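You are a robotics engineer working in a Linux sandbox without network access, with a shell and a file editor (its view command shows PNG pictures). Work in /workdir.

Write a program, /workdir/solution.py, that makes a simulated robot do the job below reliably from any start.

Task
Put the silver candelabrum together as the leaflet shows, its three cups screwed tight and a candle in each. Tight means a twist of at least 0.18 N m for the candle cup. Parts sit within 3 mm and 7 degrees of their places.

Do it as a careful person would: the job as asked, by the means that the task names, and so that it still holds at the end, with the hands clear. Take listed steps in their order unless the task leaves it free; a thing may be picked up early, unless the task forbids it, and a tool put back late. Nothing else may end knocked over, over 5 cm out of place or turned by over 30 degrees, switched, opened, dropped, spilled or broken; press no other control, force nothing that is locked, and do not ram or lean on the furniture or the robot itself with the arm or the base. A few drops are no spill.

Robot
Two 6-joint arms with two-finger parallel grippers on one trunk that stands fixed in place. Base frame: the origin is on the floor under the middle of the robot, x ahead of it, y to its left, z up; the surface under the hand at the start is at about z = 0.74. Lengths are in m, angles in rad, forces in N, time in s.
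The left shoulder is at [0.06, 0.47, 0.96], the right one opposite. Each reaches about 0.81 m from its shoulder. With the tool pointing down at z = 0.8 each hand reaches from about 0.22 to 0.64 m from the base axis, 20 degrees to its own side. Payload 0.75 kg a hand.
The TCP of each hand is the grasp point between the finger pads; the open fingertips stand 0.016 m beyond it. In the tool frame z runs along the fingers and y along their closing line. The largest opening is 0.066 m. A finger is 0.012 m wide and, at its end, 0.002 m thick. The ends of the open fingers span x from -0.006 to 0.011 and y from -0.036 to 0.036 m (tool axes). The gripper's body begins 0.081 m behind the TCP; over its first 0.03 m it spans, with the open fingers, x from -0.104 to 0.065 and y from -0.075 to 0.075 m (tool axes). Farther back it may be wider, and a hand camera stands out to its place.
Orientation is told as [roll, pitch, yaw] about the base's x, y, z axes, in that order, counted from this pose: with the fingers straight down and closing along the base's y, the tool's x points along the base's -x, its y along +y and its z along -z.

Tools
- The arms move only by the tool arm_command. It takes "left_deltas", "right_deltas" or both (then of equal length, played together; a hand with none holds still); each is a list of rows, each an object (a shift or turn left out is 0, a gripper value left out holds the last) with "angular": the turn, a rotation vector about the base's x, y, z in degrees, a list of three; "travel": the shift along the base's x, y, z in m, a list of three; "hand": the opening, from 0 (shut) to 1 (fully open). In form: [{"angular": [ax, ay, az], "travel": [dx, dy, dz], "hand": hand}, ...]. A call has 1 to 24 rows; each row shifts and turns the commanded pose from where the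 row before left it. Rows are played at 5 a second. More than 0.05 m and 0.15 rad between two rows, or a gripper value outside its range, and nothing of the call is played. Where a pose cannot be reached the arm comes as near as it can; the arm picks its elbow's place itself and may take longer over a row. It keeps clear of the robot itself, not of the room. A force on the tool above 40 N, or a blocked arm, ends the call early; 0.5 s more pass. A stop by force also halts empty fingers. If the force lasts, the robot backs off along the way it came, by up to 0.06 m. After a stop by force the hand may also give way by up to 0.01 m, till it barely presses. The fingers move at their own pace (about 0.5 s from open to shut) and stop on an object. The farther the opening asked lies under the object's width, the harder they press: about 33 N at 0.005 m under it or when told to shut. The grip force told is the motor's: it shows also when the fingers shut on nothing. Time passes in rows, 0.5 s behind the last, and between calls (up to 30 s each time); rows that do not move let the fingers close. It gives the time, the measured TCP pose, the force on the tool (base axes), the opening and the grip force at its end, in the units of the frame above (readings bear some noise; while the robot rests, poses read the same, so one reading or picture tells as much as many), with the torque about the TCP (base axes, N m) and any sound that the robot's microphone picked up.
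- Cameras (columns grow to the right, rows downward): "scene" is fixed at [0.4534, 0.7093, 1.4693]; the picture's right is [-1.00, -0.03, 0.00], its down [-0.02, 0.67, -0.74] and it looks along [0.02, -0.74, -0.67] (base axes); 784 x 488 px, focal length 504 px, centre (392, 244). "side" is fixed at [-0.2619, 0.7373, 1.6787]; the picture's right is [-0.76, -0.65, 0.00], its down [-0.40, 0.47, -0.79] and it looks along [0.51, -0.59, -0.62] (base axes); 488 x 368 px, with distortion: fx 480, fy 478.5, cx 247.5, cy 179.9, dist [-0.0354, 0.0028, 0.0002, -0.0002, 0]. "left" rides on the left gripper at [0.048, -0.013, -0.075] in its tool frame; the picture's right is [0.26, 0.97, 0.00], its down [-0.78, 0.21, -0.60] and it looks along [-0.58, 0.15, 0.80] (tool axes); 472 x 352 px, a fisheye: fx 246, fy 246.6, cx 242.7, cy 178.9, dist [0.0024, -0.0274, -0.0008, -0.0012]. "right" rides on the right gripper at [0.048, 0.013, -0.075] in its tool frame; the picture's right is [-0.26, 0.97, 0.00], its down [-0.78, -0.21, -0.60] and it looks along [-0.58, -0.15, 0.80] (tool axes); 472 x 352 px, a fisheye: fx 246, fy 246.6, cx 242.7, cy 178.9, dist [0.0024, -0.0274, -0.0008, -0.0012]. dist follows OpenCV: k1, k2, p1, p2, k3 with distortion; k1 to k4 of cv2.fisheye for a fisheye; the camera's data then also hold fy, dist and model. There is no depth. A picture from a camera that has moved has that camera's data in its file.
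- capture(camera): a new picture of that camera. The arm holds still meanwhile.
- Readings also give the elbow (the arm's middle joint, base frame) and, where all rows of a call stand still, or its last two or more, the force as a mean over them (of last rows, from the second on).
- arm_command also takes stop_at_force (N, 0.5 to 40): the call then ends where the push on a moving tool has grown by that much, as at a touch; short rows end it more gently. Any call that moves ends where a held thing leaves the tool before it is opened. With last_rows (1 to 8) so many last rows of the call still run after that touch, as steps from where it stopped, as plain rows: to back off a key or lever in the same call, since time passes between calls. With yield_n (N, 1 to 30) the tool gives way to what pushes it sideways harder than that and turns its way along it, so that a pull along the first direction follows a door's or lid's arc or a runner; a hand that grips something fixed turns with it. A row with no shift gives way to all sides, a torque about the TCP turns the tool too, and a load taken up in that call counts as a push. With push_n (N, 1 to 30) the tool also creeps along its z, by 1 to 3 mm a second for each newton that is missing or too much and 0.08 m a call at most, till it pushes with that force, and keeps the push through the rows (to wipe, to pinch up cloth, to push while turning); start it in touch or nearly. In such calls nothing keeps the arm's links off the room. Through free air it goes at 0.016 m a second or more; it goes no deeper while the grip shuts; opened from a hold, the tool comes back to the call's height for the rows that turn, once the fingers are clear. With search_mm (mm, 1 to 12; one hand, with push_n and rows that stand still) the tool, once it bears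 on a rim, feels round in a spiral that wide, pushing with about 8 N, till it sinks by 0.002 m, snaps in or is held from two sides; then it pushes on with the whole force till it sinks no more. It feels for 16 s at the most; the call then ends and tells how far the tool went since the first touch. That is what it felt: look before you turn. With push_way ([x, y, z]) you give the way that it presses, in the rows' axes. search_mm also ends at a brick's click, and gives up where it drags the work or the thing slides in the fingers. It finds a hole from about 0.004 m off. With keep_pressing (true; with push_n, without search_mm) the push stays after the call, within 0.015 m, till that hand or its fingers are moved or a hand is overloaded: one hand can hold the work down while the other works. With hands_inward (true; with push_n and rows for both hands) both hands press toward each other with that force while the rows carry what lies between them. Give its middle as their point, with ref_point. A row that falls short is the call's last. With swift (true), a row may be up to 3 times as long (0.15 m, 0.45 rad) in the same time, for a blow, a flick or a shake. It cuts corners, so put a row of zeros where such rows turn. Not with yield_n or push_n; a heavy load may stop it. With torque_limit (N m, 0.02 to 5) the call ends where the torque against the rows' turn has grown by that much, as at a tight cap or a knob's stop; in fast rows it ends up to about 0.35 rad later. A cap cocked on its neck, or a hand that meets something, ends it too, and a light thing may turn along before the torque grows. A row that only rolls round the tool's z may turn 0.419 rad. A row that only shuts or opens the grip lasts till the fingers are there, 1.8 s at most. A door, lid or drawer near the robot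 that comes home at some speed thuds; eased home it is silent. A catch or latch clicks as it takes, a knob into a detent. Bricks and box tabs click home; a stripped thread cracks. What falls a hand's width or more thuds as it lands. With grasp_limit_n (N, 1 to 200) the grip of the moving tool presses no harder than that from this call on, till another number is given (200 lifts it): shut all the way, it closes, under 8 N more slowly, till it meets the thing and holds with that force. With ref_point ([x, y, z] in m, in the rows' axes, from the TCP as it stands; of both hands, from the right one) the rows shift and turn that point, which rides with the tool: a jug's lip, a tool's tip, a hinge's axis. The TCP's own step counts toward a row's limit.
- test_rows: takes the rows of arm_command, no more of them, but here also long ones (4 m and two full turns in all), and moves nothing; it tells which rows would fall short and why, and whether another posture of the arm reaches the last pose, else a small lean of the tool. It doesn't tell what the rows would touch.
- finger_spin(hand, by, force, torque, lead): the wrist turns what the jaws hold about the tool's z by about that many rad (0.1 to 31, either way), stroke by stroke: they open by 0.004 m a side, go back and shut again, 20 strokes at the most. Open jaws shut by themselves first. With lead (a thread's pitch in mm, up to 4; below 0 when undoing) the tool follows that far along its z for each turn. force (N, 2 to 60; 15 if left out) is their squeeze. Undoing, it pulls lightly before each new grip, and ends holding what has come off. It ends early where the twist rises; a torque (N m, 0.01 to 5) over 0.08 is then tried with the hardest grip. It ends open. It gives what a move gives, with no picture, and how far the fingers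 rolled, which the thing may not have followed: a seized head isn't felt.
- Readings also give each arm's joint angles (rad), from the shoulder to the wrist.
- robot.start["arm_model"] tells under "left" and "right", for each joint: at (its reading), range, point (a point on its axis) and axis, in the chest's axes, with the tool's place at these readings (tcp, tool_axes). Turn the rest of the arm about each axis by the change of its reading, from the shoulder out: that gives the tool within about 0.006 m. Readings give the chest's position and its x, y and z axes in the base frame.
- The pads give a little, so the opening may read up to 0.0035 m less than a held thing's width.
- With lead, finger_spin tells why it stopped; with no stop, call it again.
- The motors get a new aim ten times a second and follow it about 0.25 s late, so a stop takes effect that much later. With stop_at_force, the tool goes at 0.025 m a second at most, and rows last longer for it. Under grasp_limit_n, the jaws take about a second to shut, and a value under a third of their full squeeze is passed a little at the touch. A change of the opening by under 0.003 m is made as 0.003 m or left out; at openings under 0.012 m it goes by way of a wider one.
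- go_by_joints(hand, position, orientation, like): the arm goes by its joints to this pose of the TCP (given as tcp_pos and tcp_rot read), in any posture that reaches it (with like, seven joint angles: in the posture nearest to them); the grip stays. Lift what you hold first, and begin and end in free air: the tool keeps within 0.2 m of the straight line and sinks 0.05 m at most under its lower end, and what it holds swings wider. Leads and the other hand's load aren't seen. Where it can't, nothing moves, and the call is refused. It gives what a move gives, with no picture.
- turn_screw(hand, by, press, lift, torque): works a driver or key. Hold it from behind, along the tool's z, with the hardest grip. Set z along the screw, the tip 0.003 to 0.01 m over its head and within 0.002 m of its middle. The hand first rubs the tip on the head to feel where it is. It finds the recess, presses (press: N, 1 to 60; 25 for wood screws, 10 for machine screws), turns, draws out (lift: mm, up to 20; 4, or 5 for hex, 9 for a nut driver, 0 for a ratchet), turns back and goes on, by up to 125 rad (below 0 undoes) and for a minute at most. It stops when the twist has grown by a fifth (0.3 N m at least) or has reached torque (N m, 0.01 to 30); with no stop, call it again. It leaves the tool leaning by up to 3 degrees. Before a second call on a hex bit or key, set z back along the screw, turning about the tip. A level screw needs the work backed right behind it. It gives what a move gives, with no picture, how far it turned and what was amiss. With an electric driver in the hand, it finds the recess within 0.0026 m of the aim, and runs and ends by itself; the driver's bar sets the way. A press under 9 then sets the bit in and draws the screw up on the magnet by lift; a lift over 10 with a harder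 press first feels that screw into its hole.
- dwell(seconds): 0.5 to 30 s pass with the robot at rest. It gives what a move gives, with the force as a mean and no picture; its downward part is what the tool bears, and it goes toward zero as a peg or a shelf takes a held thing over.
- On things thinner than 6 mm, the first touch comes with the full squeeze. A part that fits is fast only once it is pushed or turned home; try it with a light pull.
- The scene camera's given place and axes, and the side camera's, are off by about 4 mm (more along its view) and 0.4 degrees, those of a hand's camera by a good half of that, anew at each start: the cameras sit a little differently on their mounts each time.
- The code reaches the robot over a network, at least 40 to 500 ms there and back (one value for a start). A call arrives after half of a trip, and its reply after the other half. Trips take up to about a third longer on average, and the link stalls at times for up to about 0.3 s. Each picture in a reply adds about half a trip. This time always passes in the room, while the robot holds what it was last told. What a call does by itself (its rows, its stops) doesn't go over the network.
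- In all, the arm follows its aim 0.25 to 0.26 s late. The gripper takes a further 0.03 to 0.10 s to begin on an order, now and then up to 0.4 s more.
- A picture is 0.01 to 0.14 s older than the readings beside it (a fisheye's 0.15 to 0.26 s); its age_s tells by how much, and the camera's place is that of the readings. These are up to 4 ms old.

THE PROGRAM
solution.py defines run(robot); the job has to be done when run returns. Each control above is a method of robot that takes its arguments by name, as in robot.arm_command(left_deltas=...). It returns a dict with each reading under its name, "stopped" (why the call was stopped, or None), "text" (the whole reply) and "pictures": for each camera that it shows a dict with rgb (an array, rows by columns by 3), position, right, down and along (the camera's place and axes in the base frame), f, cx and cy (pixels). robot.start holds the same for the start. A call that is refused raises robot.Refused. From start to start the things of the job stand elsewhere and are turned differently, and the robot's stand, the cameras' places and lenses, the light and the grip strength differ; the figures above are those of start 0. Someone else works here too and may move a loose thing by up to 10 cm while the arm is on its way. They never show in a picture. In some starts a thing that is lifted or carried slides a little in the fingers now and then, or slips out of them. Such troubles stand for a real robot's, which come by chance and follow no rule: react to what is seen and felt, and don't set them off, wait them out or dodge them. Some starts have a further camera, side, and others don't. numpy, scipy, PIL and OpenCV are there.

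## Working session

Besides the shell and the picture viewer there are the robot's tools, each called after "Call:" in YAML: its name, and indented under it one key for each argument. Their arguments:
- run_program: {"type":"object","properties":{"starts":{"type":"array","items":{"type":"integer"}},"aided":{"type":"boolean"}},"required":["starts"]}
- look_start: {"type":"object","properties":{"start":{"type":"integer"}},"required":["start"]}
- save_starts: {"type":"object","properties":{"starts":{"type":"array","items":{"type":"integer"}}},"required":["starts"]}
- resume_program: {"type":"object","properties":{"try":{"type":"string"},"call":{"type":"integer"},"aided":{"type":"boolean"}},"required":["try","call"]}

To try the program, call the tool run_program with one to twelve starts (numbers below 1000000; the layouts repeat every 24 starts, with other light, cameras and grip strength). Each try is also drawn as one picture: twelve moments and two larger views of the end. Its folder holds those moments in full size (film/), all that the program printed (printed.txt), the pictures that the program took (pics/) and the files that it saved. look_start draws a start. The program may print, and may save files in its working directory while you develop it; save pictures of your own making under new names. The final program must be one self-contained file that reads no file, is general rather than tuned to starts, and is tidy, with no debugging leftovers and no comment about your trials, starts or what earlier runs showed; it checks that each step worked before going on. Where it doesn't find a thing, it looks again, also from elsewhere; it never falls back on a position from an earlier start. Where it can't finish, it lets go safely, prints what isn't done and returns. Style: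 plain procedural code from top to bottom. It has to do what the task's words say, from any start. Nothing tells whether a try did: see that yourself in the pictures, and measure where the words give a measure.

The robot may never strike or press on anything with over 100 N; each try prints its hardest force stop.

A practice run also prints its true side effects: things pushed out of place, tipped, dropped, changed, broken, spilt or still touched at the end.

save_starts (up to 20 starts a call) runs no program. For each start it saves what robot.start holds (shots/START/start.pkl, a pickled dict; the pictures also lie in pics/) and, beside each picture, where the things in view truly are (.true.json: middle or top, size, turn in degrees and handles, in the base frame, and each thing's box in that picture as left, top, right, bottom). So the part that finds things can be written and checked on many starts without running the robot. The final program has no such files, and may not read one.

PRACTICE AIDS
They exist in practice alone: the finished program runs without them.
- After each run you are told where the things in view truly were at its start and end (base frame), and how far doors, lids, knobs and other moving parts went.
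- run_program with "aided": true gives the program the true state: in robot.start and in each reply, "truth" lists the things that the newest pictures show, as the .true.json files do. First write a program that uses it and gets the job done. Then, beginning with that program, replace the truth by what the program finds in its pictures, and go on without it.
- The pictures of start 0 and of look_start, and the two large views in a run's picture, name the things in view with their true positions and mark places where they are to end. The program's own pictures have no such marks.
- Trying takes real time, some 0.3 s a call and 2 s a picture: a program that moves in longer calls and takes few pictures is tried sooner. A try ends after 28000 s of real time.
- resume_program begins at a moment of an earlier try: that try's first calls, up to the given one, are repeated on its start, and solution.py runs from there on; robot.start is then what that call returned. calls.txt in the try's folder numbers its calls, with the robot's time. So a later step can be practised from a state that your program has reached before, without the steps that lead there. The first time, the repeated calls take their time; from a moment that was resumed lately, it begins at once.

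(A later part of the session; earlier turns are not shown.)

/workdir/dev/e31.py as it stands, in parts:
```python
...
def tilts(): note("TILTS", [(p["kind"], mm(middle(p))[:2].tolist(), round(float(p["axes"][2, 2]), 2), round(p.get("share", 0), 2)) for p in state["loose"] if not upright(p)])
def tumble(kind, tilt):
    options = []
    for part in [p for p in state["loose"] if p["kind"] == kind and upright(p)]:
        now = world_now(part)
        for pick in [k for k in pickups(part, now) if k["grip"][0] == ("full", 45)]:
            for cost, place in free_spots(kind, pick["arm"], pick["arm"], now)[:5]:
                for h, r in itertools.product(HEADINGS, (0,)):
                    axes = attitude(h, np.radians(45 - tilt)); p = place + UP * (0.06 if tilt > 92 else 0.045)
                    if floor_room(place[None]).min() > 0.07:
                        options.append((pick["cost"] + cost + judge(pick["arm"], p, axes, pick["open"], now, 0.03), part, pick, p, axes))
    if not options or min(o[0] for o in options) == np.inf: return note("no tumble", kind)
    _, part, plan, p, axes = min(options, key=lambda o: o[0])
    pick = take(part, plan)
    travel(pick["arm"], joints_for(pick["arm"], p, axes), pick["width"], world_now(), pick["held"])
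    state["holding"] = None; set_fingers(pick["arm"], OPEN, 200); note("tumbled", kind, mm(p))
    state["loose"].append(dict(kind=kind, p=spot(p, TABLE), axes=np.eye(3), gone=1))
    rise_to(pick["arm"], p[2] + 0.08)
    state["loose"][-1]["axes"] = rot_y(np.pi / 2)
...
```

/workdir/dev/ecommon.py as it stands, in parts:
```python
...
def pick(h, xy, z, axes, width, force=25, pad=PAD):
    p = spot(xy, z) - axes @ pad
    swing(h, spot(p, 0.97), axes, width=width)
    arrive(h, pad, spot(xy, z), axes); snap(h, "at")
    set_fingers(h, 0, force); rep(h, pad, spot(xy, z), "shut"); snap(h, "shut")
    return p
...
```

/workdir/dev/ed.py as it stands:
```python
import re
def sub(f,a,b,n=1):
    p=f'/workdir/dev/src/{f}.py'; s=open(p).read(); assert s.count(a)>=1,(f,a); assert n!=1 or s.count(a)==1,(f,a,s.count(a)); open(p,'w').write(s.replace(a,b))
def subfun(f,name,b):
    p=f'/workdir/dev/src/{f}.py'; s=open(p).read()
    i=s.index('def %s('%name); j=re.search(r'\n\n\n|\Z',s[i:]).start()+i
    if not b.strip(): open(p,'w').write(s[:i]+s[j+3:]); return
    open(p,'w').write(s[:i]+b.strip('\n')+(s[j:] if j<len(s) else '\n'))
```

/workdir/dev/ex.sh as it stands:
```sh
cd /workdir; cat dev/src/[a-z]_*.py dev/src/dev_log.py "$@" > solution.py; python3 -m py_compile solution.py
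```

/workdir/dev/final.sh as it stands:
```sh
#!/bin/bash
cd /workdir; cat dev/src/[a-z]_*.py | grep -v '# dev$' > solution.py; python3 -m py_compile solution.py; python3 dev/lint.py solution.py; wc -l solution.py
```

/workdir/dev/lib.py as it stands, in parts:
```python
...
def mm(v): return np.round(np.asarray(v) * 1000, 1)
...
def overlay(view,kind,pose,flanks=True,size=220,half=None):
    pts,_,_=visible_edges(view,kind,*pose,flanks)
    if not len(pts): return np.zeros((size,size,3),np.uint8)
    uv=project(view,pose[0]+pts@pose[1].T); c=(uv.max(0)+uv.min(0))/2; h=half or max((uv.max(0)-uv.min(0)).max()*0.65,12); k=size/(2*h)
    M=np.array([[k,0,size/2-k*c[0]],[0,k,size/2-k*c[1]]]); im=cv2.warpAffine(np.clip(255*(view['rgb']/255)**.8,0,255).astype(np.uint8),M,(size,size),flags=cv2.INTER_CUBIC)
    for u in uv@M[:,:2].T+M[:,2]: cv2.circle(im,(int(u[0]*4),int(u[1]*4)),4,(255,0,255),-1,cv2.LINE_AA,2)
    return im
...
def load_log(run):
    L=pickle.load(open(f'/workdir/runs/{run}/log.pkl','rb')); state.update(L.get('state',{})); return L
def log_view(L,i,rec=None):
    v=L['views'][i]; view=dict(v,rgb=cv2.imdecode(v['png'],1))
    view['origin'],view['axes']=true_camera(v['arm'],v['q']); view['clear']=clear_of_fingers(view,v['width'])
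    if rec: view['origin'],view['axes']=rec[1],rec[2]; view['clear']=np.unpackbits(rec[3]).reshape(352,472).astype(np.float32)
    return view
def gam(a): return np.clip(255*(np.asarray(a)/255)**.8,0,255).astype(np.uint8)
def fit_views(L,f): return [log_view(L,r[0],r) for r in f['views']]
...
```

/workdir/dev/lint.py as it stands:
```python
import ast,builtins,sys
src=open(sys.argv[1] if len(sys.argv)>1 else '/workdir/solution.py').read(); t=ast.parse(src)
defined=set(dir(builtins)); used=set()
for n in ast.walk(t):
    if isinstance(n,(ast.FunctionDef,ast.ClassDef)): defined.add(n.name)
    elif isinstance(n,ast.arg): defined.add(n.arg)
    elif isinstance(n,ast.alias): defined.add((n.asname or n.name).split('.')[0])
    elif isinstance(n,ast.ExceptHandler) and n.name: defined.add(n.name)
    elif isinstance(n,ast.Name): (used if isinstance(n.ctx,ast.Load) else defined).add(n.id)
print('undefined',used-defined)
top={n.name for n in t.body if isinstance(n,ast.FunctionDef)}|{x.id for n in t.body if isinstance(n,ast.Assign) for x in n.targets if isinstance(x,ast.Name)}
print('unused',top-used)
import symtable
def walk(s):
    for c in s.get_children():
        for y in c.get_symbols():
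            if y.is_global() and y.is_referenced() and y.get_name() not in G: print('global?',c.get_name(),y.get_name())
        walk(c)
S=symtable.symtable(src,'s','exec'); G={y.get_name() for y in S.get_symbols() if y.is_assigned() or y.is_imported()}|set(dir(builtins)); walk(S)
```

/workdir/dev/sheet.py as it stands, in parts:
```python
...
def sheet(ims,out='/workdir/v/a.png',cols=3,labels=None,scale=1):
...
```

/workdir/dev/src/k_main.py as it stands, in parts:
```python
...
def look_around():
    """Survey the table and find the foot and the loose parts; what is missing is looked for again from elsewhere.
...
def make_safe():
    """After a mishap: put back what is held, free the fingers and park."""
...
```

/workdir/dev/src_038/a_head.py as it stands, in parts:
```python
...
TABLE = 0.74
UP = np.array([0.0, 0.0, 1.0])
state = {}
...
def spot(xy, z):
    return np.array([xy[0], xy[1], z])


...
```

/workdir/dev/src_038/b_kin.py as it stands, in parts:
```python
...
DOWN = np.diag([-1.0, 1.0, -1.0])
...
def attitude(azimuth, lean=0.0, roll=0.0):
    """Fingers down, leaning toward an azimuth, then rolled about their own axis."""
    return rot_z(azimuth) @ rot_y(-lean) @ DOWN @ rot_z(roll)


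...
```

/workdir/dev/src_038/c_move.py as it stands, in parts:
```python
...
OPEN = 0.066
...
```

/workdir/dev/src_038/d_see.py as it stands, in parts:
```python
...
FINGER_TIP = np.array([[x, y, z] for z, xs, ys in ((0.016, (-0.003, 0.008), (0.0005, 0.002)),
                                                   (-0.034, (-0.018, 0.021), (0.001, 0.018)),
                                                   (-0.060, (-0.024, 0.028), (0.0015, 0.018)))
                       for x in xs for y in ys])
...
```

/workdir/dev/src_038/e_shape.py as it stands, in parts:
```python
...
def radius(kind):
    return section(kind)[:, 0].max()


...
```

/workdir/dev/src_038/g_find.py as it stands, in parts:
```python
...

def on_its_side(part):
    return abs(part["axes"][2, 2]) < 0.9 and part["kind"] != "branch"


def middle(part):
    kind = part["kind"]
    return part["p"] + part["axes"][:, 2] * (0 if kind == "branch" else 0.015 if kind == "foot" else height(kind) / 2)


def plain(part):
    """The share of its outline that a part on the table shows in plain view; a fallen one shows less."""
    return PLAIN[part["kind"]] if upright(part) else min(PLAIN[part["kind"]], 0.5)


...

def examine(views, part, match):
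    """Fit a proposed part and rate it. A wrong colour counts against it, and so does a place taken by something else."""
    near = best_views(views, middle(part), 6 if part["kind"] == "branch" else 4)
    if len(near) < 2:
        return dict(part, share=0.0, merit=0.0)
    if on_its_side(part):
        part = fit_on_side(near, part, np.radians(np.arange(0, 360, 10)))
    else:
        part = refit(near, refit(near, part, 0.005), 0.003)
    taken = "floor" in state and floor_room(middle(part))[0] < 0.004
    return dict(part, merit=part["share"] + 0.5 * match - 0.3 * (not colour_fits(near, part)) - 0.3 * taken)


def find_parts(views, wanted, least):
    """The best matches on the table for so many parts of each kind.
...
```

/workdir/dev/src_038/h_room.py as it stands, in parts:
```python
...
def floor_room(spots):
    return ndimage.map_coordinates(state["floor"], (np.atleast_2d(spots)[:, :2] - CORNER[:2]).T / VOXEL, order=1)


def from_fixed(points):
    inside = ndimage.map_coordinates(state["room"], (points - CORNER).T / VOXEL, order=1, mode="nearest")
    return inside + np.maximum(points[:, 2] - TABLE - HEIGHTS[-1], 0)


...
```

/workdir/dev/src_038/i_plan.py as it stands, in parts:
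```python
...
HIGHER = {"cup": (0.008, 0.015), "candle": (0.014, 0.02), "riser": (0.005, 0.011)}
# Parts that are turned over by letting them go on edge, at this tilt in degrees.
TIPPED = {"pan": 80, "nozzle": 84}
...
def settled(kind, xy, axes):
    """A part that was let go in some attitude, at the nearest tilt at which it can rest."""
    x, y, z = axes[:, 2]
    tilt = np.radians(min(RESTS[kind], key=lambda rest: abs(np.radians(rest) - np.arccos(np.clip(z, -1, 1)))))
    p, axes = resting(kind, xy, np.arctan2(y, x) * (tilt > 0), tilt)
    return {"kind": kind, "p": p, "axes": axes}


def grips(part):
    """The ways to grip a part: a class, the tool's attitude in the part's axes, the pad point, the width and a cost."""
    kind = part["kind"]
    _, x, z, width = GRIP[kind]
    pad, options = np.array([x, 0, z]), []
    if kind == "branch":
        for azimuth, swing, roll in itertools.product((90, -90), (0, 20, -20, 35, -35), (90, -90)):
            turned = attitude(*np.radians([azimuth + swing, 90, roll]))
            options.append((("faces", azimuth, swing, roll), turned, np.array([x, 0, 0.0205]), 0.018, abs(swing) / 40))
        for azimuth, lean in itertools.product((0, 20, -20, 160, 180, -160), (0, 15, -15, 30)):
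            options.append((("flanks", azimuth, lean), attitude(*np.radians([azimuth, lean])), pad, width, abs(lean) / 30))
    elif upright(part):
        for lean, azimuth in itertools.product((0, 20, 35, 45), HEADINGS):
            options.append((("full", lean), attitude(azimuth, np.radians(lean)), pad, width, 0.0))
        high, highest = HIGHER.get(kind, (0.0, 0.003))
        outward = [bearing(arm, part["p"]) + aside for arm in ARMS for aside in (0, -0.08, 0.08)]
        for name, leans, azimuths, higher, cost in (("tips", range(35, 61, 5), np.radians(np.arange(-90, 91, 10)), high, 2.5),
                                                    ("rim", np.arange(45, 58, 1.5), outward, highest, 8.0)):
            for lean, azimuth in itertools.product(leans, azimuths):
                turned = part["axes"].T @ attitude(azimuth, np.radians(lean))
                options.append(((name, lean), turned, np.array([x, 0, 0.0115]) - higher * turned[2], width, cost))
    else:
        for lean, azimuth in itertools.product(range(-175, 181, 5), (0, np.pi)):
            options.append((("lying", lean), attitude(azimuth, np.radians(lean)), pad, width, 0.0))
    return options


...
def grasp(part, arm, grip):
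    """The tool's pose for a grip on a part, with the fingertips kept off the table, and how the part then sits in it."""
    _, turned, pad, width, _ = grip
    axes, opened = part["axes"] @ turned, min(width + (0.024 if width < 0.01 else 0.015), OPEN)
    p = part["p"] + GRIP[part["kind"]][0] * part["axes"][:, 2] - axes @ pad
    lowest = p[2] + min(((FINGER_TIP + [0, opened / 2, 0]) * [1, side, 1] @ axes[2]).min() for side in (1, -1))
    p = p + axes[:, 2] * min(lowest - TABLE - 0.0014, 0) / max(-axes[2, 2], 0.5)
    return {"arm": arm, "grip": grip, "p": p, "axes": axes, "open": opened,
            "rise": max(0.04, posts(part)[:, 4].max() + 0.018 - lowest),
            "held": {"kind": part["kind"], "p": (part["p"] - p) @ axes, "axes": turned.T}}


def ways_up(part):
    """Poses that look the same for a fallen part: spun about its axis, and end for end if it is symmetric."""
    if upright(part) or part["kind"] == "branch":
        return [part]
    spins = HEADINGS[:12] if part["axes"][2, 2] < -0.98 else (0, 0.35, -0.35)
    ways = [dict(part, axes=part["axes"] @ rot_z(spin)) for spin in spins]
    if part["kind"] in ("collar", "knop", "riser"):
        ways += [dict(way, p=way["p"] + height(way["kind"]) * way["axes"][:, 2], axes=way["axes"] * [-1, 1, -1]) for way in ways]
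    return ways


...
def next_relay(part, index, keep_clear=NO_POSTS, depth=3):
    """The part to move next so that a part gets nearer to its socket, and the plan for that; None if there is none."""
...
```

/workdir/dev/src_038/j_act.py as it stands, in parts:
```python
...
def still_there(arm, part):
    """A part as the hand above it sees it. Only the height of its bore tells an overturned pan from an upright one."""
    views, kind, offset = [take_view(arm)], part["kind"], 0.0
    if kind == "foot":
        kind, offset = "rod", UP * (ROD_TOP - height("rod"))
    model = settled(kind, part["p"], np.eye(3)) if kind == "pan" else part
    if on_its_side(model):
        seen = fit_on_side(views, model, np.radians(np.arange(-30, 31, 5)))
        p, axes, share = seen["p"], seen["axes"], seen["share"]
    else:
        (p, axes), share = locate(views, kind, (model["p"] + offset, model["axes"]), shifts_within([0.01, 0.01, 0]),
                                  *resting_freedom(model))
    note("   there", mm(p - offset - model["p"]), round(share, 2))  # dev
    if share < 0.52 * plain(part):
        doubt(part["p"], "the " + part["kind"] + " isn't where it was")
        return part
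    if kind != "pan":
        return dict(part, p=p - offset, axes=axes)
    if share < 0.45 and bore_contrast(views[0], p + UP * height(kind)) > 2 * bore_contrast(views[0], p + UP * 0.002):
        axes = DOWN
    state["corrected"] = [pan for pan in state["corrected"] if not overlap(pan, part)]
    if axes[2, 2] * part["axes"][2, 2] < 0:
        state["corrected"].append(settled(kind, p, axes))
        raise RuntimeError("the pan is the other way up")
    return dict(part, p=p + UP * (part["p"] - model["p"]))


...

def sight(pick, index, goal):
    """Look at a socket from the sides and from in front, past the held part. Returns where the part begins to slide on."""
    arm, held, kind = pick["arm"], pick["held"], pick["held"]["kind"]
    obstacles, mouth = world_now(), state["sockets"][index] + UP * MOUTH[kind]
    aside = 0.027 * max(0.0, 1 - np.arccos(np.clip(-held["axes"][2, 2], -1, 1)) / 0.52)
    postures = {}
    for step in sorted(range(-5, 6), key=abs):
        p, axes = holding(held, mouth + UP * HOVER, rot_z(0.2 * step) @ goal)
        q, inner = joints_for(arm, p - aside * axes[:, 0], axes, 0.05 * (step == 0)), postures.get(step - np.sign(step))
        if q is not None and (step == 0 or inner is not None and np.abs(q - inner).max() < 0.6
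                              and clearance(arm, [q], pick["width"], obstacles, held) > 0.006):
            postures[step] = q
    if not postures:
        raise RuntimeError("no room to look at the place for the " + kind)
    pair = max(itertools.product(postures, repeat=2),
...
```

View /workdir/v/a.png

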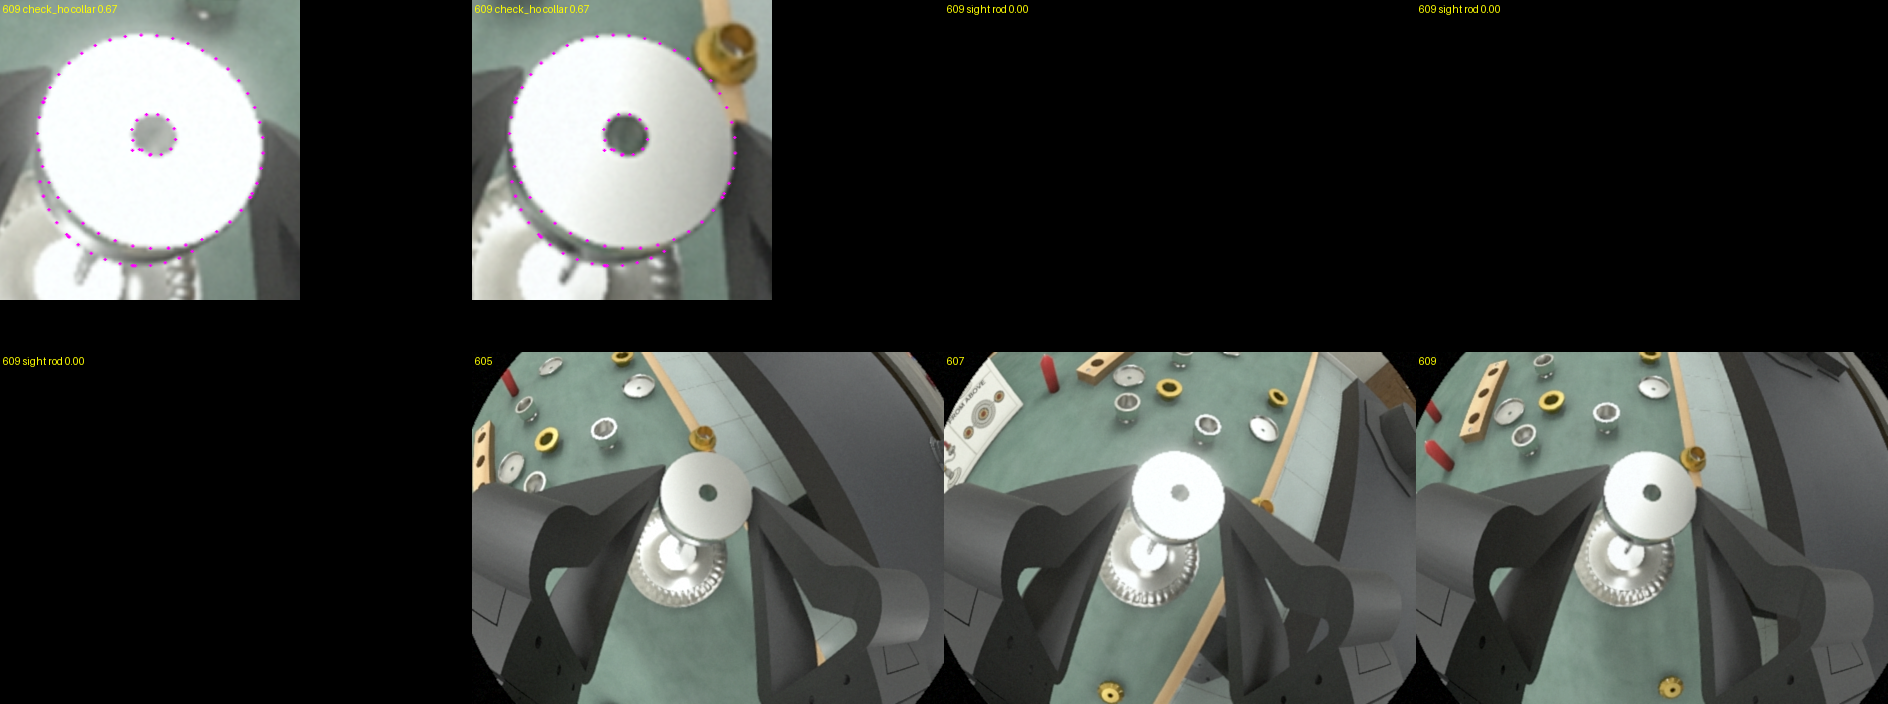

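```bash
cd /workdir; cat > /tmp/ed2.py <<'E'
exec(open('/workdir/dev/ed.py').read())
sub('g_find','''def on_its_side(part):''','''def overturned(part):
    return part["axes"][2, 2] < -0.98 and part["kind"] != "branch"


def on_its_side(part):''')
sub('i_plan','''    else:
        for lean, azimuth in itertools.product(range(-175, 181, 5), (0, np.pi)):
            options.append((("lying", lean), attitude(azimuth, np.radians(lean)), pad, width, 0.0))
''','''    else:
        lower, width = SLEEVE if kind == "nozzle" and overturned(part) else (0.0, width)
        for lean, azimuth in itertools.product(range(-175, 181, 5), (0, np.pi)):
            turned = attitude(azimuth, np.radians(lean))
            options.append((("lying", lean), turned, pad + lower * turned[2], width, 0.0))
''')
sub('i_plan','''# Parts that are turned over by''','''# A nozzle that stands on its flange is gripped by its sleeve: so far from the usual place, and at this width.
SLEEVE = 0.0165, 0.0246
# Parts that are turned over by''')
sub('i_plan','''    _, turned, pad, width, _ = grip
    axes, opened = part["axes"] @ turned, min(width + (0.024 if width < 0.01 else 0.015), OPEN)
''','''    _, turned, pad, width, _ = grip
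    width = 2 * radius(part["kind"]) if overturned(part) else width
    axes, opened = part["axes"] @ turned, min(width + (0.024 if width < 0.01 else 0.015), OPEN)
''')
sub('i_plan','''    p = p + axes[:, 2] * min(lowest - TABLE - 0.0014, 0) / max(-axes[2, 2], 0.5)
''','''    p = p + max(TABLE + 0.0014 - lowest, 0) * (UP if overturned(part) else -axes[:, 2] / max(-axes[2, 2], 0.5))
''')
sub('i_plan','''HEADINGS[:12] if part["axes"][2, 2] < -0.98 else''','''HEADINGS[:12] if overturned(part) else''')
sub('j_act','''def sight(pick, index, goal):''','''def sidestep(held):
    """How far back along its x the tool steps, so that its camera sees past the held part to the socket below."""
    lean = np.arccos(np.clip(-held["axes"][2, 2], -1, 1)) * (-1 if held["axes"][0, 2] > 0.15 else 1)
    return -0.045 if lean < -0.4 else 0.027 * max(0.0, 1 - lean / 0.52)


def sight(pick, index, goal):''')
sub('j_act','''    aside = 0.027 * max(0.0, 1 - np.arccos(np.clip(-held["axes"][2, 2], -1, 1)) / 0.52)
    postures = {}
''','''    aside, postures = sidestep(held), {}
''')
sub('g_find','''def examine(views, part, match):''','''def taken(part):
    """Whether a find is in a place that the room's map gives to something else. A part may stand on the table's front rim."""
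    centre = middle(part)
    if "floor" not in state or floor_room(centre)[0] > 0.004:
        return False
    return on_its_side(part) or centre[0] > 0.4 or from_fixed(spot(centre, TABLE + 0.024)[None])[0] < 0.012


def examine(views, part, match):''')
sub('g_find','''    taken = "floor" in state and floor_room(middle(part))[0] < 0.004
''','')
sub('g_find','''- 0.3 * taken)''','''- 0.3 * taken(part))''')
E
python3 /tmp/ed2.py; grep -n "def clearance" -A60 dev/src/h_room.py | tail -56; cat > /tmp/a.py <<'E'
exec(open('/workdir/dev/lib.py').read())
import time
L=load_log('042_start155')
V=[log_view(L,i) for i,v in enumerate(L['views']) if 330<v['call']<405]
P=find_parts(V,Counter(nozzle=3,cup=3,pan=3,collar=1),0.7)
for p in P: print(p['kind'],mm(p['p']),round(p['axes'][2,2],2),round(p['share'],2),round(p['merit'],2))
state.update(L['ckpt'][539])
for kind,xy in (('nozzle',(0.257,-0.2045)),('nozzle',(0.45,-0.16)),('pan',(0.44,-0.17)),('cup',(0.44,-0.17))):
    part=settled(kind,xy,DOWN); state['loose'].append(part); t=time.time()
    m=next_relay(part,0); state['loose'].pop()
    if m is None: print(kind,'none'); continue
    k=m[1]; tips=k['p']+(FINGER_TIP[:4]*[1,0,1])@k['axes'].T
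    print(kind,m[0] is part,k['arm'],k['grip'][0],k['grip'][3],k['open'],'tips',mm(tips[[0,2]]-spot(xy,TABLE)).tolist(),'rest',mm(k['rest'][0]),np.degrees(np.arccos(k['rest'][1][2,2])).round(),round(k['total'],1),round(time.time()-t))
ims=[];names=[]
for f in L['fits']:
    if f['call']==1438:
        for v in fit_views(L,f): ims+= [overlay(v,f['kind'],f['pose'],False,size=350),gam(v['rgb'])]; names+=['%.2f'%f['share'],'']
sheet(ims,labels=names,cols=4,scale=1)
E
python3 /tmp/a.py
```

```text
109-    finger = FINGER + [0, width / 2, 0]
110-    points = np.concatenate([BODY, finger, finger * [1, -1, 1]] + ([in_tool(held)] if held else []))
111-    body = np.arange(len(points)) < len(BODY)
112-    least = 0.04
113-    for q in postures:
114-        p, axes = true_pose(arm, q)
115-        placed = p + points @ axes.T
116-        fixed, heights = from_fixed(placed), placed[:, 2] - TABLE
117-        fixed = np.where(body, np.minimum(fixed, heights - 0.005), np.minimum(np.maximum(fixed, 0.005 + fixed / 6), 10 * heights))
118-        forearm = np.linspace(*links(arm, q)[:2], 12)
119-        least = min(least, fixed.min(), (from_posts(placed, obstacles) - 0.005 * body).min(),
120-                    np.minimum(from_fixed(forearm), from_posts(forearm, obstacles, 0.08)).min() - 0.04)
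121-    return float(least)
122-
123-
124-def raised(arm, q, rise):
125-    """Joint readings with the tool higher: straight up if the arm can, else by tipping it at the shoulder."""
126-    p, axes = true_pose(arm, q)
127-    higher = joints_for(arm, p + UP * rise, axes, 0.03)
128-    if higher is not None and np.abs(higher - q).max() < 0.9:
129-        return higher
130-    return q - np.array([0, rise / max(gap(p, SHOULDER[arm]), 0.25), 0, 0, 0, 0])
131-
132-
133-def backed(arm, q, distance):
134-    """Joint readings with the tool drawn back along its fingers, if the arm can."""
135-    p, axes = true_pose(arm, q)
136-    back = joints_for(arm, p - distance * axes[:, 2], axes, 0.03)
137-    return back if back is not None and np.abs(back - q).max() < 0.9 else q
138-
139-
140-def route(arm, start, goal, width, obstacles, held=None):
141-    """Corners of a joint path that rises as little as it must to keep clear of things; None if there is no such path.
142-
143-    Under an overhang it goes out or in along the fingers.
144-    """
145-    @functools.cache
146-    def room(a, b):
147-        a, b = np.array(a), np.array(b)
148-        count = int(np.abs((b - a) * [30, 30, 20, 8, 12, 8]).max()) + 2
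149-        return clearance(arm, np.linspace(a, b, count), width, obstacles, held)
150-
151-    def moved(how, q, distance):
152-        return tuple(how(arm, np.array(q), distance)) if distance else q
153-
154-    start, goal = tuple(start), tuple(goal)
155-    leaving, arriving = (min(room(q, q) - 0.003, 0.012) for q in (start, goal))
156-    rises = sorted(itertools.product((0, 0.03, 0.06, 0.1, 0.15, 0.2, 0.26), repeat=2), key=lambda r: r[0] + r[1] + max(r))
157-    for (out, into), margin, (up, down) in itertools.product(itertools.product((0, 0.1), repeat=2), (0.02, 0.008), rises):
158-        first, last = moved(backed, start, out), moved(backed, goal, into)
159-        a, b = moved(raised, first, up), moved(raised, last, down)
160-        legs = ((start, first, leaving), (last, goal, arriving), (first, a, leaving), (b, last, arriving),
161-                (a, a, margin), (b, b, margin), (a, b, margin))
162-        if all(room(here, there) >= needed for here, there, needed in legs):
163-            return [np.array(q) for q in dict.fromkeys((start, first, a, b, last, goal))]
164-    return None
cup [ 590.4 -101.6  739.5] 1.0 0.78 1.23
cup [ 515.8 -140.1  739.9] 1.0 0.68 1.14
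nozzle [ 308.9 -422.8  739.7] 1.0 0.81 1.13
nozzle [ 463.4 -301.7  739.5] 1.0 0.77 1.1
pan [ 441.1 -505.9  740.2] 1.0 0.51 1.0
pan [ 305.7 -341.5  739.6] 1.0 0.49 0.98
pan [ 537.5 -301.   739.5] 1.0 0.43 0.91
cup [ 406.1 -476.9  755.4] 0.07 0.48 0.82
collar [452.  335.  758.2] 0.0 0.37 0.69
nozzle [322.7 105.2 752.2] 0.37 0.4 0.65
nozzle True right ('lying', -125) 0.0246 0.055 tips [[-9.7, 2.6, 19.3], [-3.6, 1.0, 10.3]] rest [ 380.  -260.   765.9] 84.0 3.8 3
nozzle True right ('lying', -130) 0.0246 0.055 tips [[0.0, 10.0, 18.5], [0.0, 2.9, 10.0]] rest [ 380.  -260.   765.9] 84.0 3.5 4
pan True right ('lying', -130) 0.053 0.066 tips [[9.6, 2.6, 9.8], [2.8, 0.8, 1.4]] rest [ 490.  -390.   773.1] 80.0 5.8 2
cup True right ('lying', -130) 0.034 0.0496 tips [[-6.5, 6.5, 10.9], [-1.5, 1.5, 2.5]] rest [ 380.  -260.   755.4] 86.0 7.0 4
```

View /workdir/v/a.png

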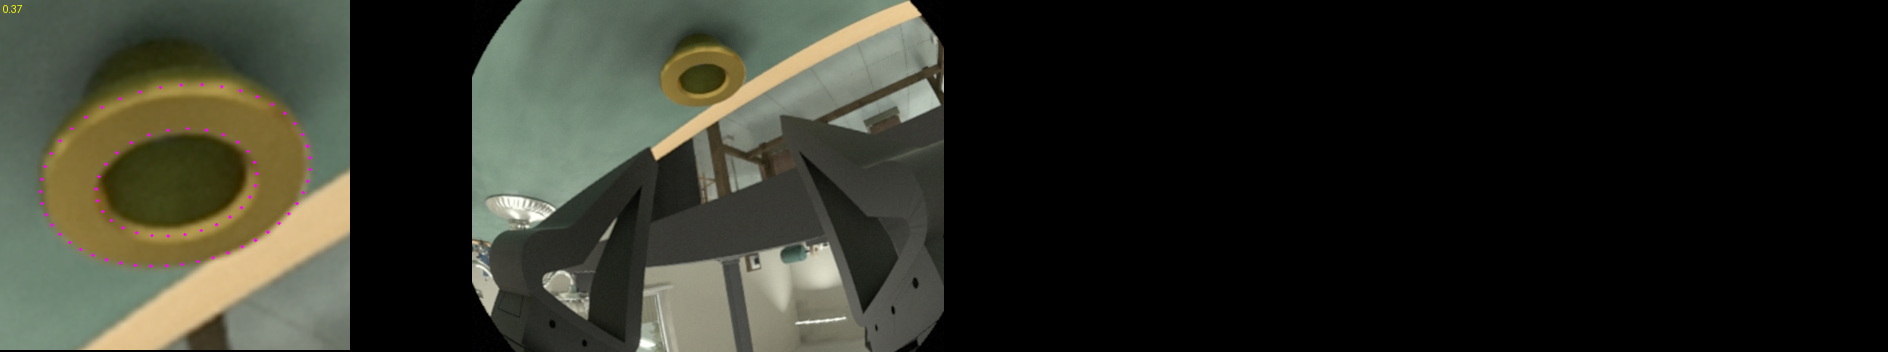

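```bash
cd /workdir; grep -h " there " runs/0[34]*/out.txt | awk '{print $NF}' | sort -n | head -40 | tr '\n' ' '; echo; cat > /tmp/ed3.py <<'E'
exec(open('/workdir/dev/ed.py').read())
sub('j_act','''    if share < 0.52 * plain(part):
        doubt''','''    if share < min(0.52 * plain(part), 0.33):
        doubt''')
E
python3 /tmp/ed3.py
python3 - <<'E'
s=open('/workdir/dev/e31.py').read()
s=s.replace('''if k["grip"][0] == ("full", 45)]''','''if k["grip"][0] == (("full", 45) if tilt < 106 else ("tips", 55))]''')
s=s.replace('''np.radians(45 - tilt)); p = place + UP * (0.06 if tilt > 92 else 0.045)''','''np.radians(pick["grip"][0][1] - tilt)); p = place + UP * (0.07 if tilt > 92 else 0.045)''')
s=s.replace('floor_room(place[None]).min() > 0.07','floor_room(place[None]).min() > 0.06 and place[0] > 0.42')
open('/workdir/dev/e31.py','w').write(s)
E
cat > /tmp/jobsC.py <<'E'
JOBS = [("pan", 125), ("nozzle", 125), ("collar", 90), ("stem", 80), ("pan", 118), ("nozzle", 115)]
class Enough(BaseException): pass
real_mount, real_mounting = mount, mounting
def mounting(pick, index, obstacles):
    if pick["grip"][0][0] == "lying" and pick["grip"][0][1] > -35 or pick["grip"][0][0] == "lying" and pick["grip"][0][1] < -45 and pick["held"]["kind"] == "collar": return np.inf, np.eye(3)
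    return real_mounting(pick, index, obstacles)
def mount(part, index, plan):
    if part["kind"] == "knop":
        make_safe(); look_around(); tilts(); raise Enough
    real_mount(part, index, plan)
E
bash dev/ex.sh dev/e31.py /tmp/jobsC.py
```

```text
0.05 0.06 0.07 0.11 0.21 0.25 0.26 0.28 0.28 0.29 0.29 0.3 0.3 0.3 0.3 0.31 0.31 0.32 0.32 0.32 0.32 0.33 0.33 0.33 0.34 0.34 0.35 0.35 0.35 0.35 0.35 0.35 0.35 0.36 0.36 0.36 0.37 0.37 0.37 0.37 
```

Call:
resume_program:
  try: "038_start133"
  call: 2

```text
start 133: the program ran to its end; ended at 953 s after 460 calls; force stops 0; side effects: none; picture: runs/043_start133/film.png
truly, at the start (base frame, m): candelabrum foot middle [0.368, -0.098, 0.822], turned 94.0 degrees; reel collar middle [0.306, 0.209, 0.748], turned -35.0 degrees; fluted stem middle [0.627, 0.128, 0.764], turned -30.0 degrees; gilt knop middle [0.513, 0.345, 0.749], turned -151.0 degrees; silver branch middle [0.423, 0.055, 0.753], turned 143.0 degrees; plain riser middle [0.432, 0.388, 0.753], turned -97.0 degrees; drip pan middle [0.494, -0.492, 0.745], turned -137.0 degrees; gilt nozzle middle [0.621, 0.03, 0.751], turned 103.0 degrees; red candle middle [0.516, -0.131, 0.779], turned -109.0 degrees; drip pan middle [0.459, -0.223, 0.745], turned -145.0 degrees; gilt nozzle middle [0.395, -0.44, 0.751], turned 130.0 degrees; red candle middle [0.639, -0.124, 0.779], turned 21.0 degrees; drip pan middle [0.367, -0.334, 0.745], turned -150.0 degrees; gilt nozzle middle [0.649, -0.4, 0.751], turned 88.0 degrees; red candle middle [0.718, -0.418, 0.779], turned 18.0 degrees; candle cup middle [0.336, -0.221, 0.758], turned -94.0 degrees
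truly, at the end (base frame, m): candelabrum foot middle [0.368, -0.098, 0.822], turned 94.0 degrees; reel collar middle [0.368, -0.098, 0.774], turned 24.0 degrees; fluted stem middle [0.368, -0.098, 0.806], turned -49.0 degrees; gilt knop middle [0.513, 0.345, 0.749], turned -151.0 degrees; silver branch middle [0.423, 0.055, 0.753], turned 143.0 degrees; plain riser middle [0.432, 0.388, 0.753], turned -97.0 degrees; drip pan middle [0.494, -0.492, 0.745], turned -137.0 degrees; gilt nozzle middle [0.621, 0.03, 0.751], turned 103.0 degrees; red candle middle [0.516, -0.131, 0.779], turned -109.0 degrees; drip pan middle [0.459, -0.223, 0.745], turned -145.0 degrees; gilt nozzle middle [0.45, -0.391, 0.756], turned 67.0 degrees; red candle middle [0.639, -0.124, 0.779], turned 21.0 degrees; drip pan middle [0.367, -0.334, 0.745], turned -150.0 degrees; gilt nozzle middle [0.649, -0.4, 0.751], turned 88.0 degrees; red candle middle [0.718, -0.418, 0.779], turned 18.0 degrees; candle cup middle [0.57, -0.564, 0.758], turned 27.0 degrees
Mounted: collar on socket 0
Mounted: stem on socket 0
CRASH
```

```bash
cd /workdir; d=$(ls -dt runs/*/ | head -1); echo $d; grep -E "tumble|TILTS|MISHAP|Error|take |set down|END|sight|gripped|hold" $d/out.txt | cut -c1-260; bash dev/final.sh
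```

```text
runs/043_start133/
 136.3   76 no tumble pan
 136.3   76 no tumble nozzle
 136.3   76 take collar [302.4 212.1 739.9] left ('full', 45) 0.7
 180.7   84    gripped 0.0357 31.7
 193.0   88 tumbled collar [430. 200. 785.]
 195.3   89 take stem [623.8 133.1 739.7] left ('full', 45) 1.6
 209.7   98    gripped 0.0384 31.8
 218.6  101 tumbled stem [510. 460. 785.]
 220.9  102 no tumble pan
 220.9  102 take nozzle [ 394.2 -436.2  739.5] right ('tips', 55) 4.1
 238.9  110    gripped 0.038 32.1
 249.4  114 tumbled nozzle [ 470. -380.  810.]
 533.4  257 TILTS [('stem', [507.0, 443.4], -0.17, 0.5), ('branch', [419.8, 58.0], -0.09, 0.38), ('nozzle', [462.0, -367.5], -1.0, 0.48), ('collar', [405.0, 203.1], 0.0, 0.34)]
 533.4  257 take cup [ 333.8 -218.4  740.5] right ('full', 20) 0.3
 577.1  264    gripped 0.0315 31.7
 579.2  265 set down cup [ 570. -560.  740.]
 588.8  268    hold [ 0.   0.2 -0.6] -0.3 0.59
 600.4  276 take cup [506.  -37.5 739.7] right ('tips', 35) 6.2
 628.2  284    gripped 0.0319 32.2
 630.3  285 set down cup [ 530. -410.  740.]
 635.4  287    hold [-0.7 -0.1 -0.2] -0.3 0.48
 645.4  293 take nozzle [ 462.  -367.5  762.1] right ('lying', -130) 1.2
 663.5  302    gripped 0.0239 32.3
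 665.6  303 set down nozzle [ 440.  -400.   765.9]
 672.6  306    hold [-0.3 -0.1  0.4] -0.0 0.54
 682.9  313 take collar [409.  210.  758.2] left ('lying', -45) 0.5
 707.9  322    gripped 0.0357 32.1
 720.2  329    hold [-0.6  0.3  1.2] -0.4 0.68
 720.2  329    sight (-2, 1) rod [-0.   0.4  0. ] 0.34
 752.4  349 take stem [507.  467.  762.2] left ('lying', -70) 0.2
 772.9  360    gripped 0.0395 32.1
 791.4  368    hold [2.8 0.1 7. ] 30.9 0.24
 791.4  368    sight (-1, 2) rod [ 0.5  0.1 -0. ] 0.36
 953.1  460 TILTS [('nozzle', [449.2, -387.2], 0.37, 0.57), ('branch', [419.4, 57.7], -0.05, 0.38)]
 953.1  460 END 2 set() cpu 342
undefined set()
unused {'run'}
2288 solution.py
```

```bash
cd /workdir && cp solution.py dev/clean_044.py && cp -r dev/src dev/src_044 && wc -l solution.py && python -c "import ast;ast.parse(open('solution.py').read());print('ok')" && grep -n "open(\|pickle\|truth" solution.py | head
```

```text
2288 solution.py
ok
```

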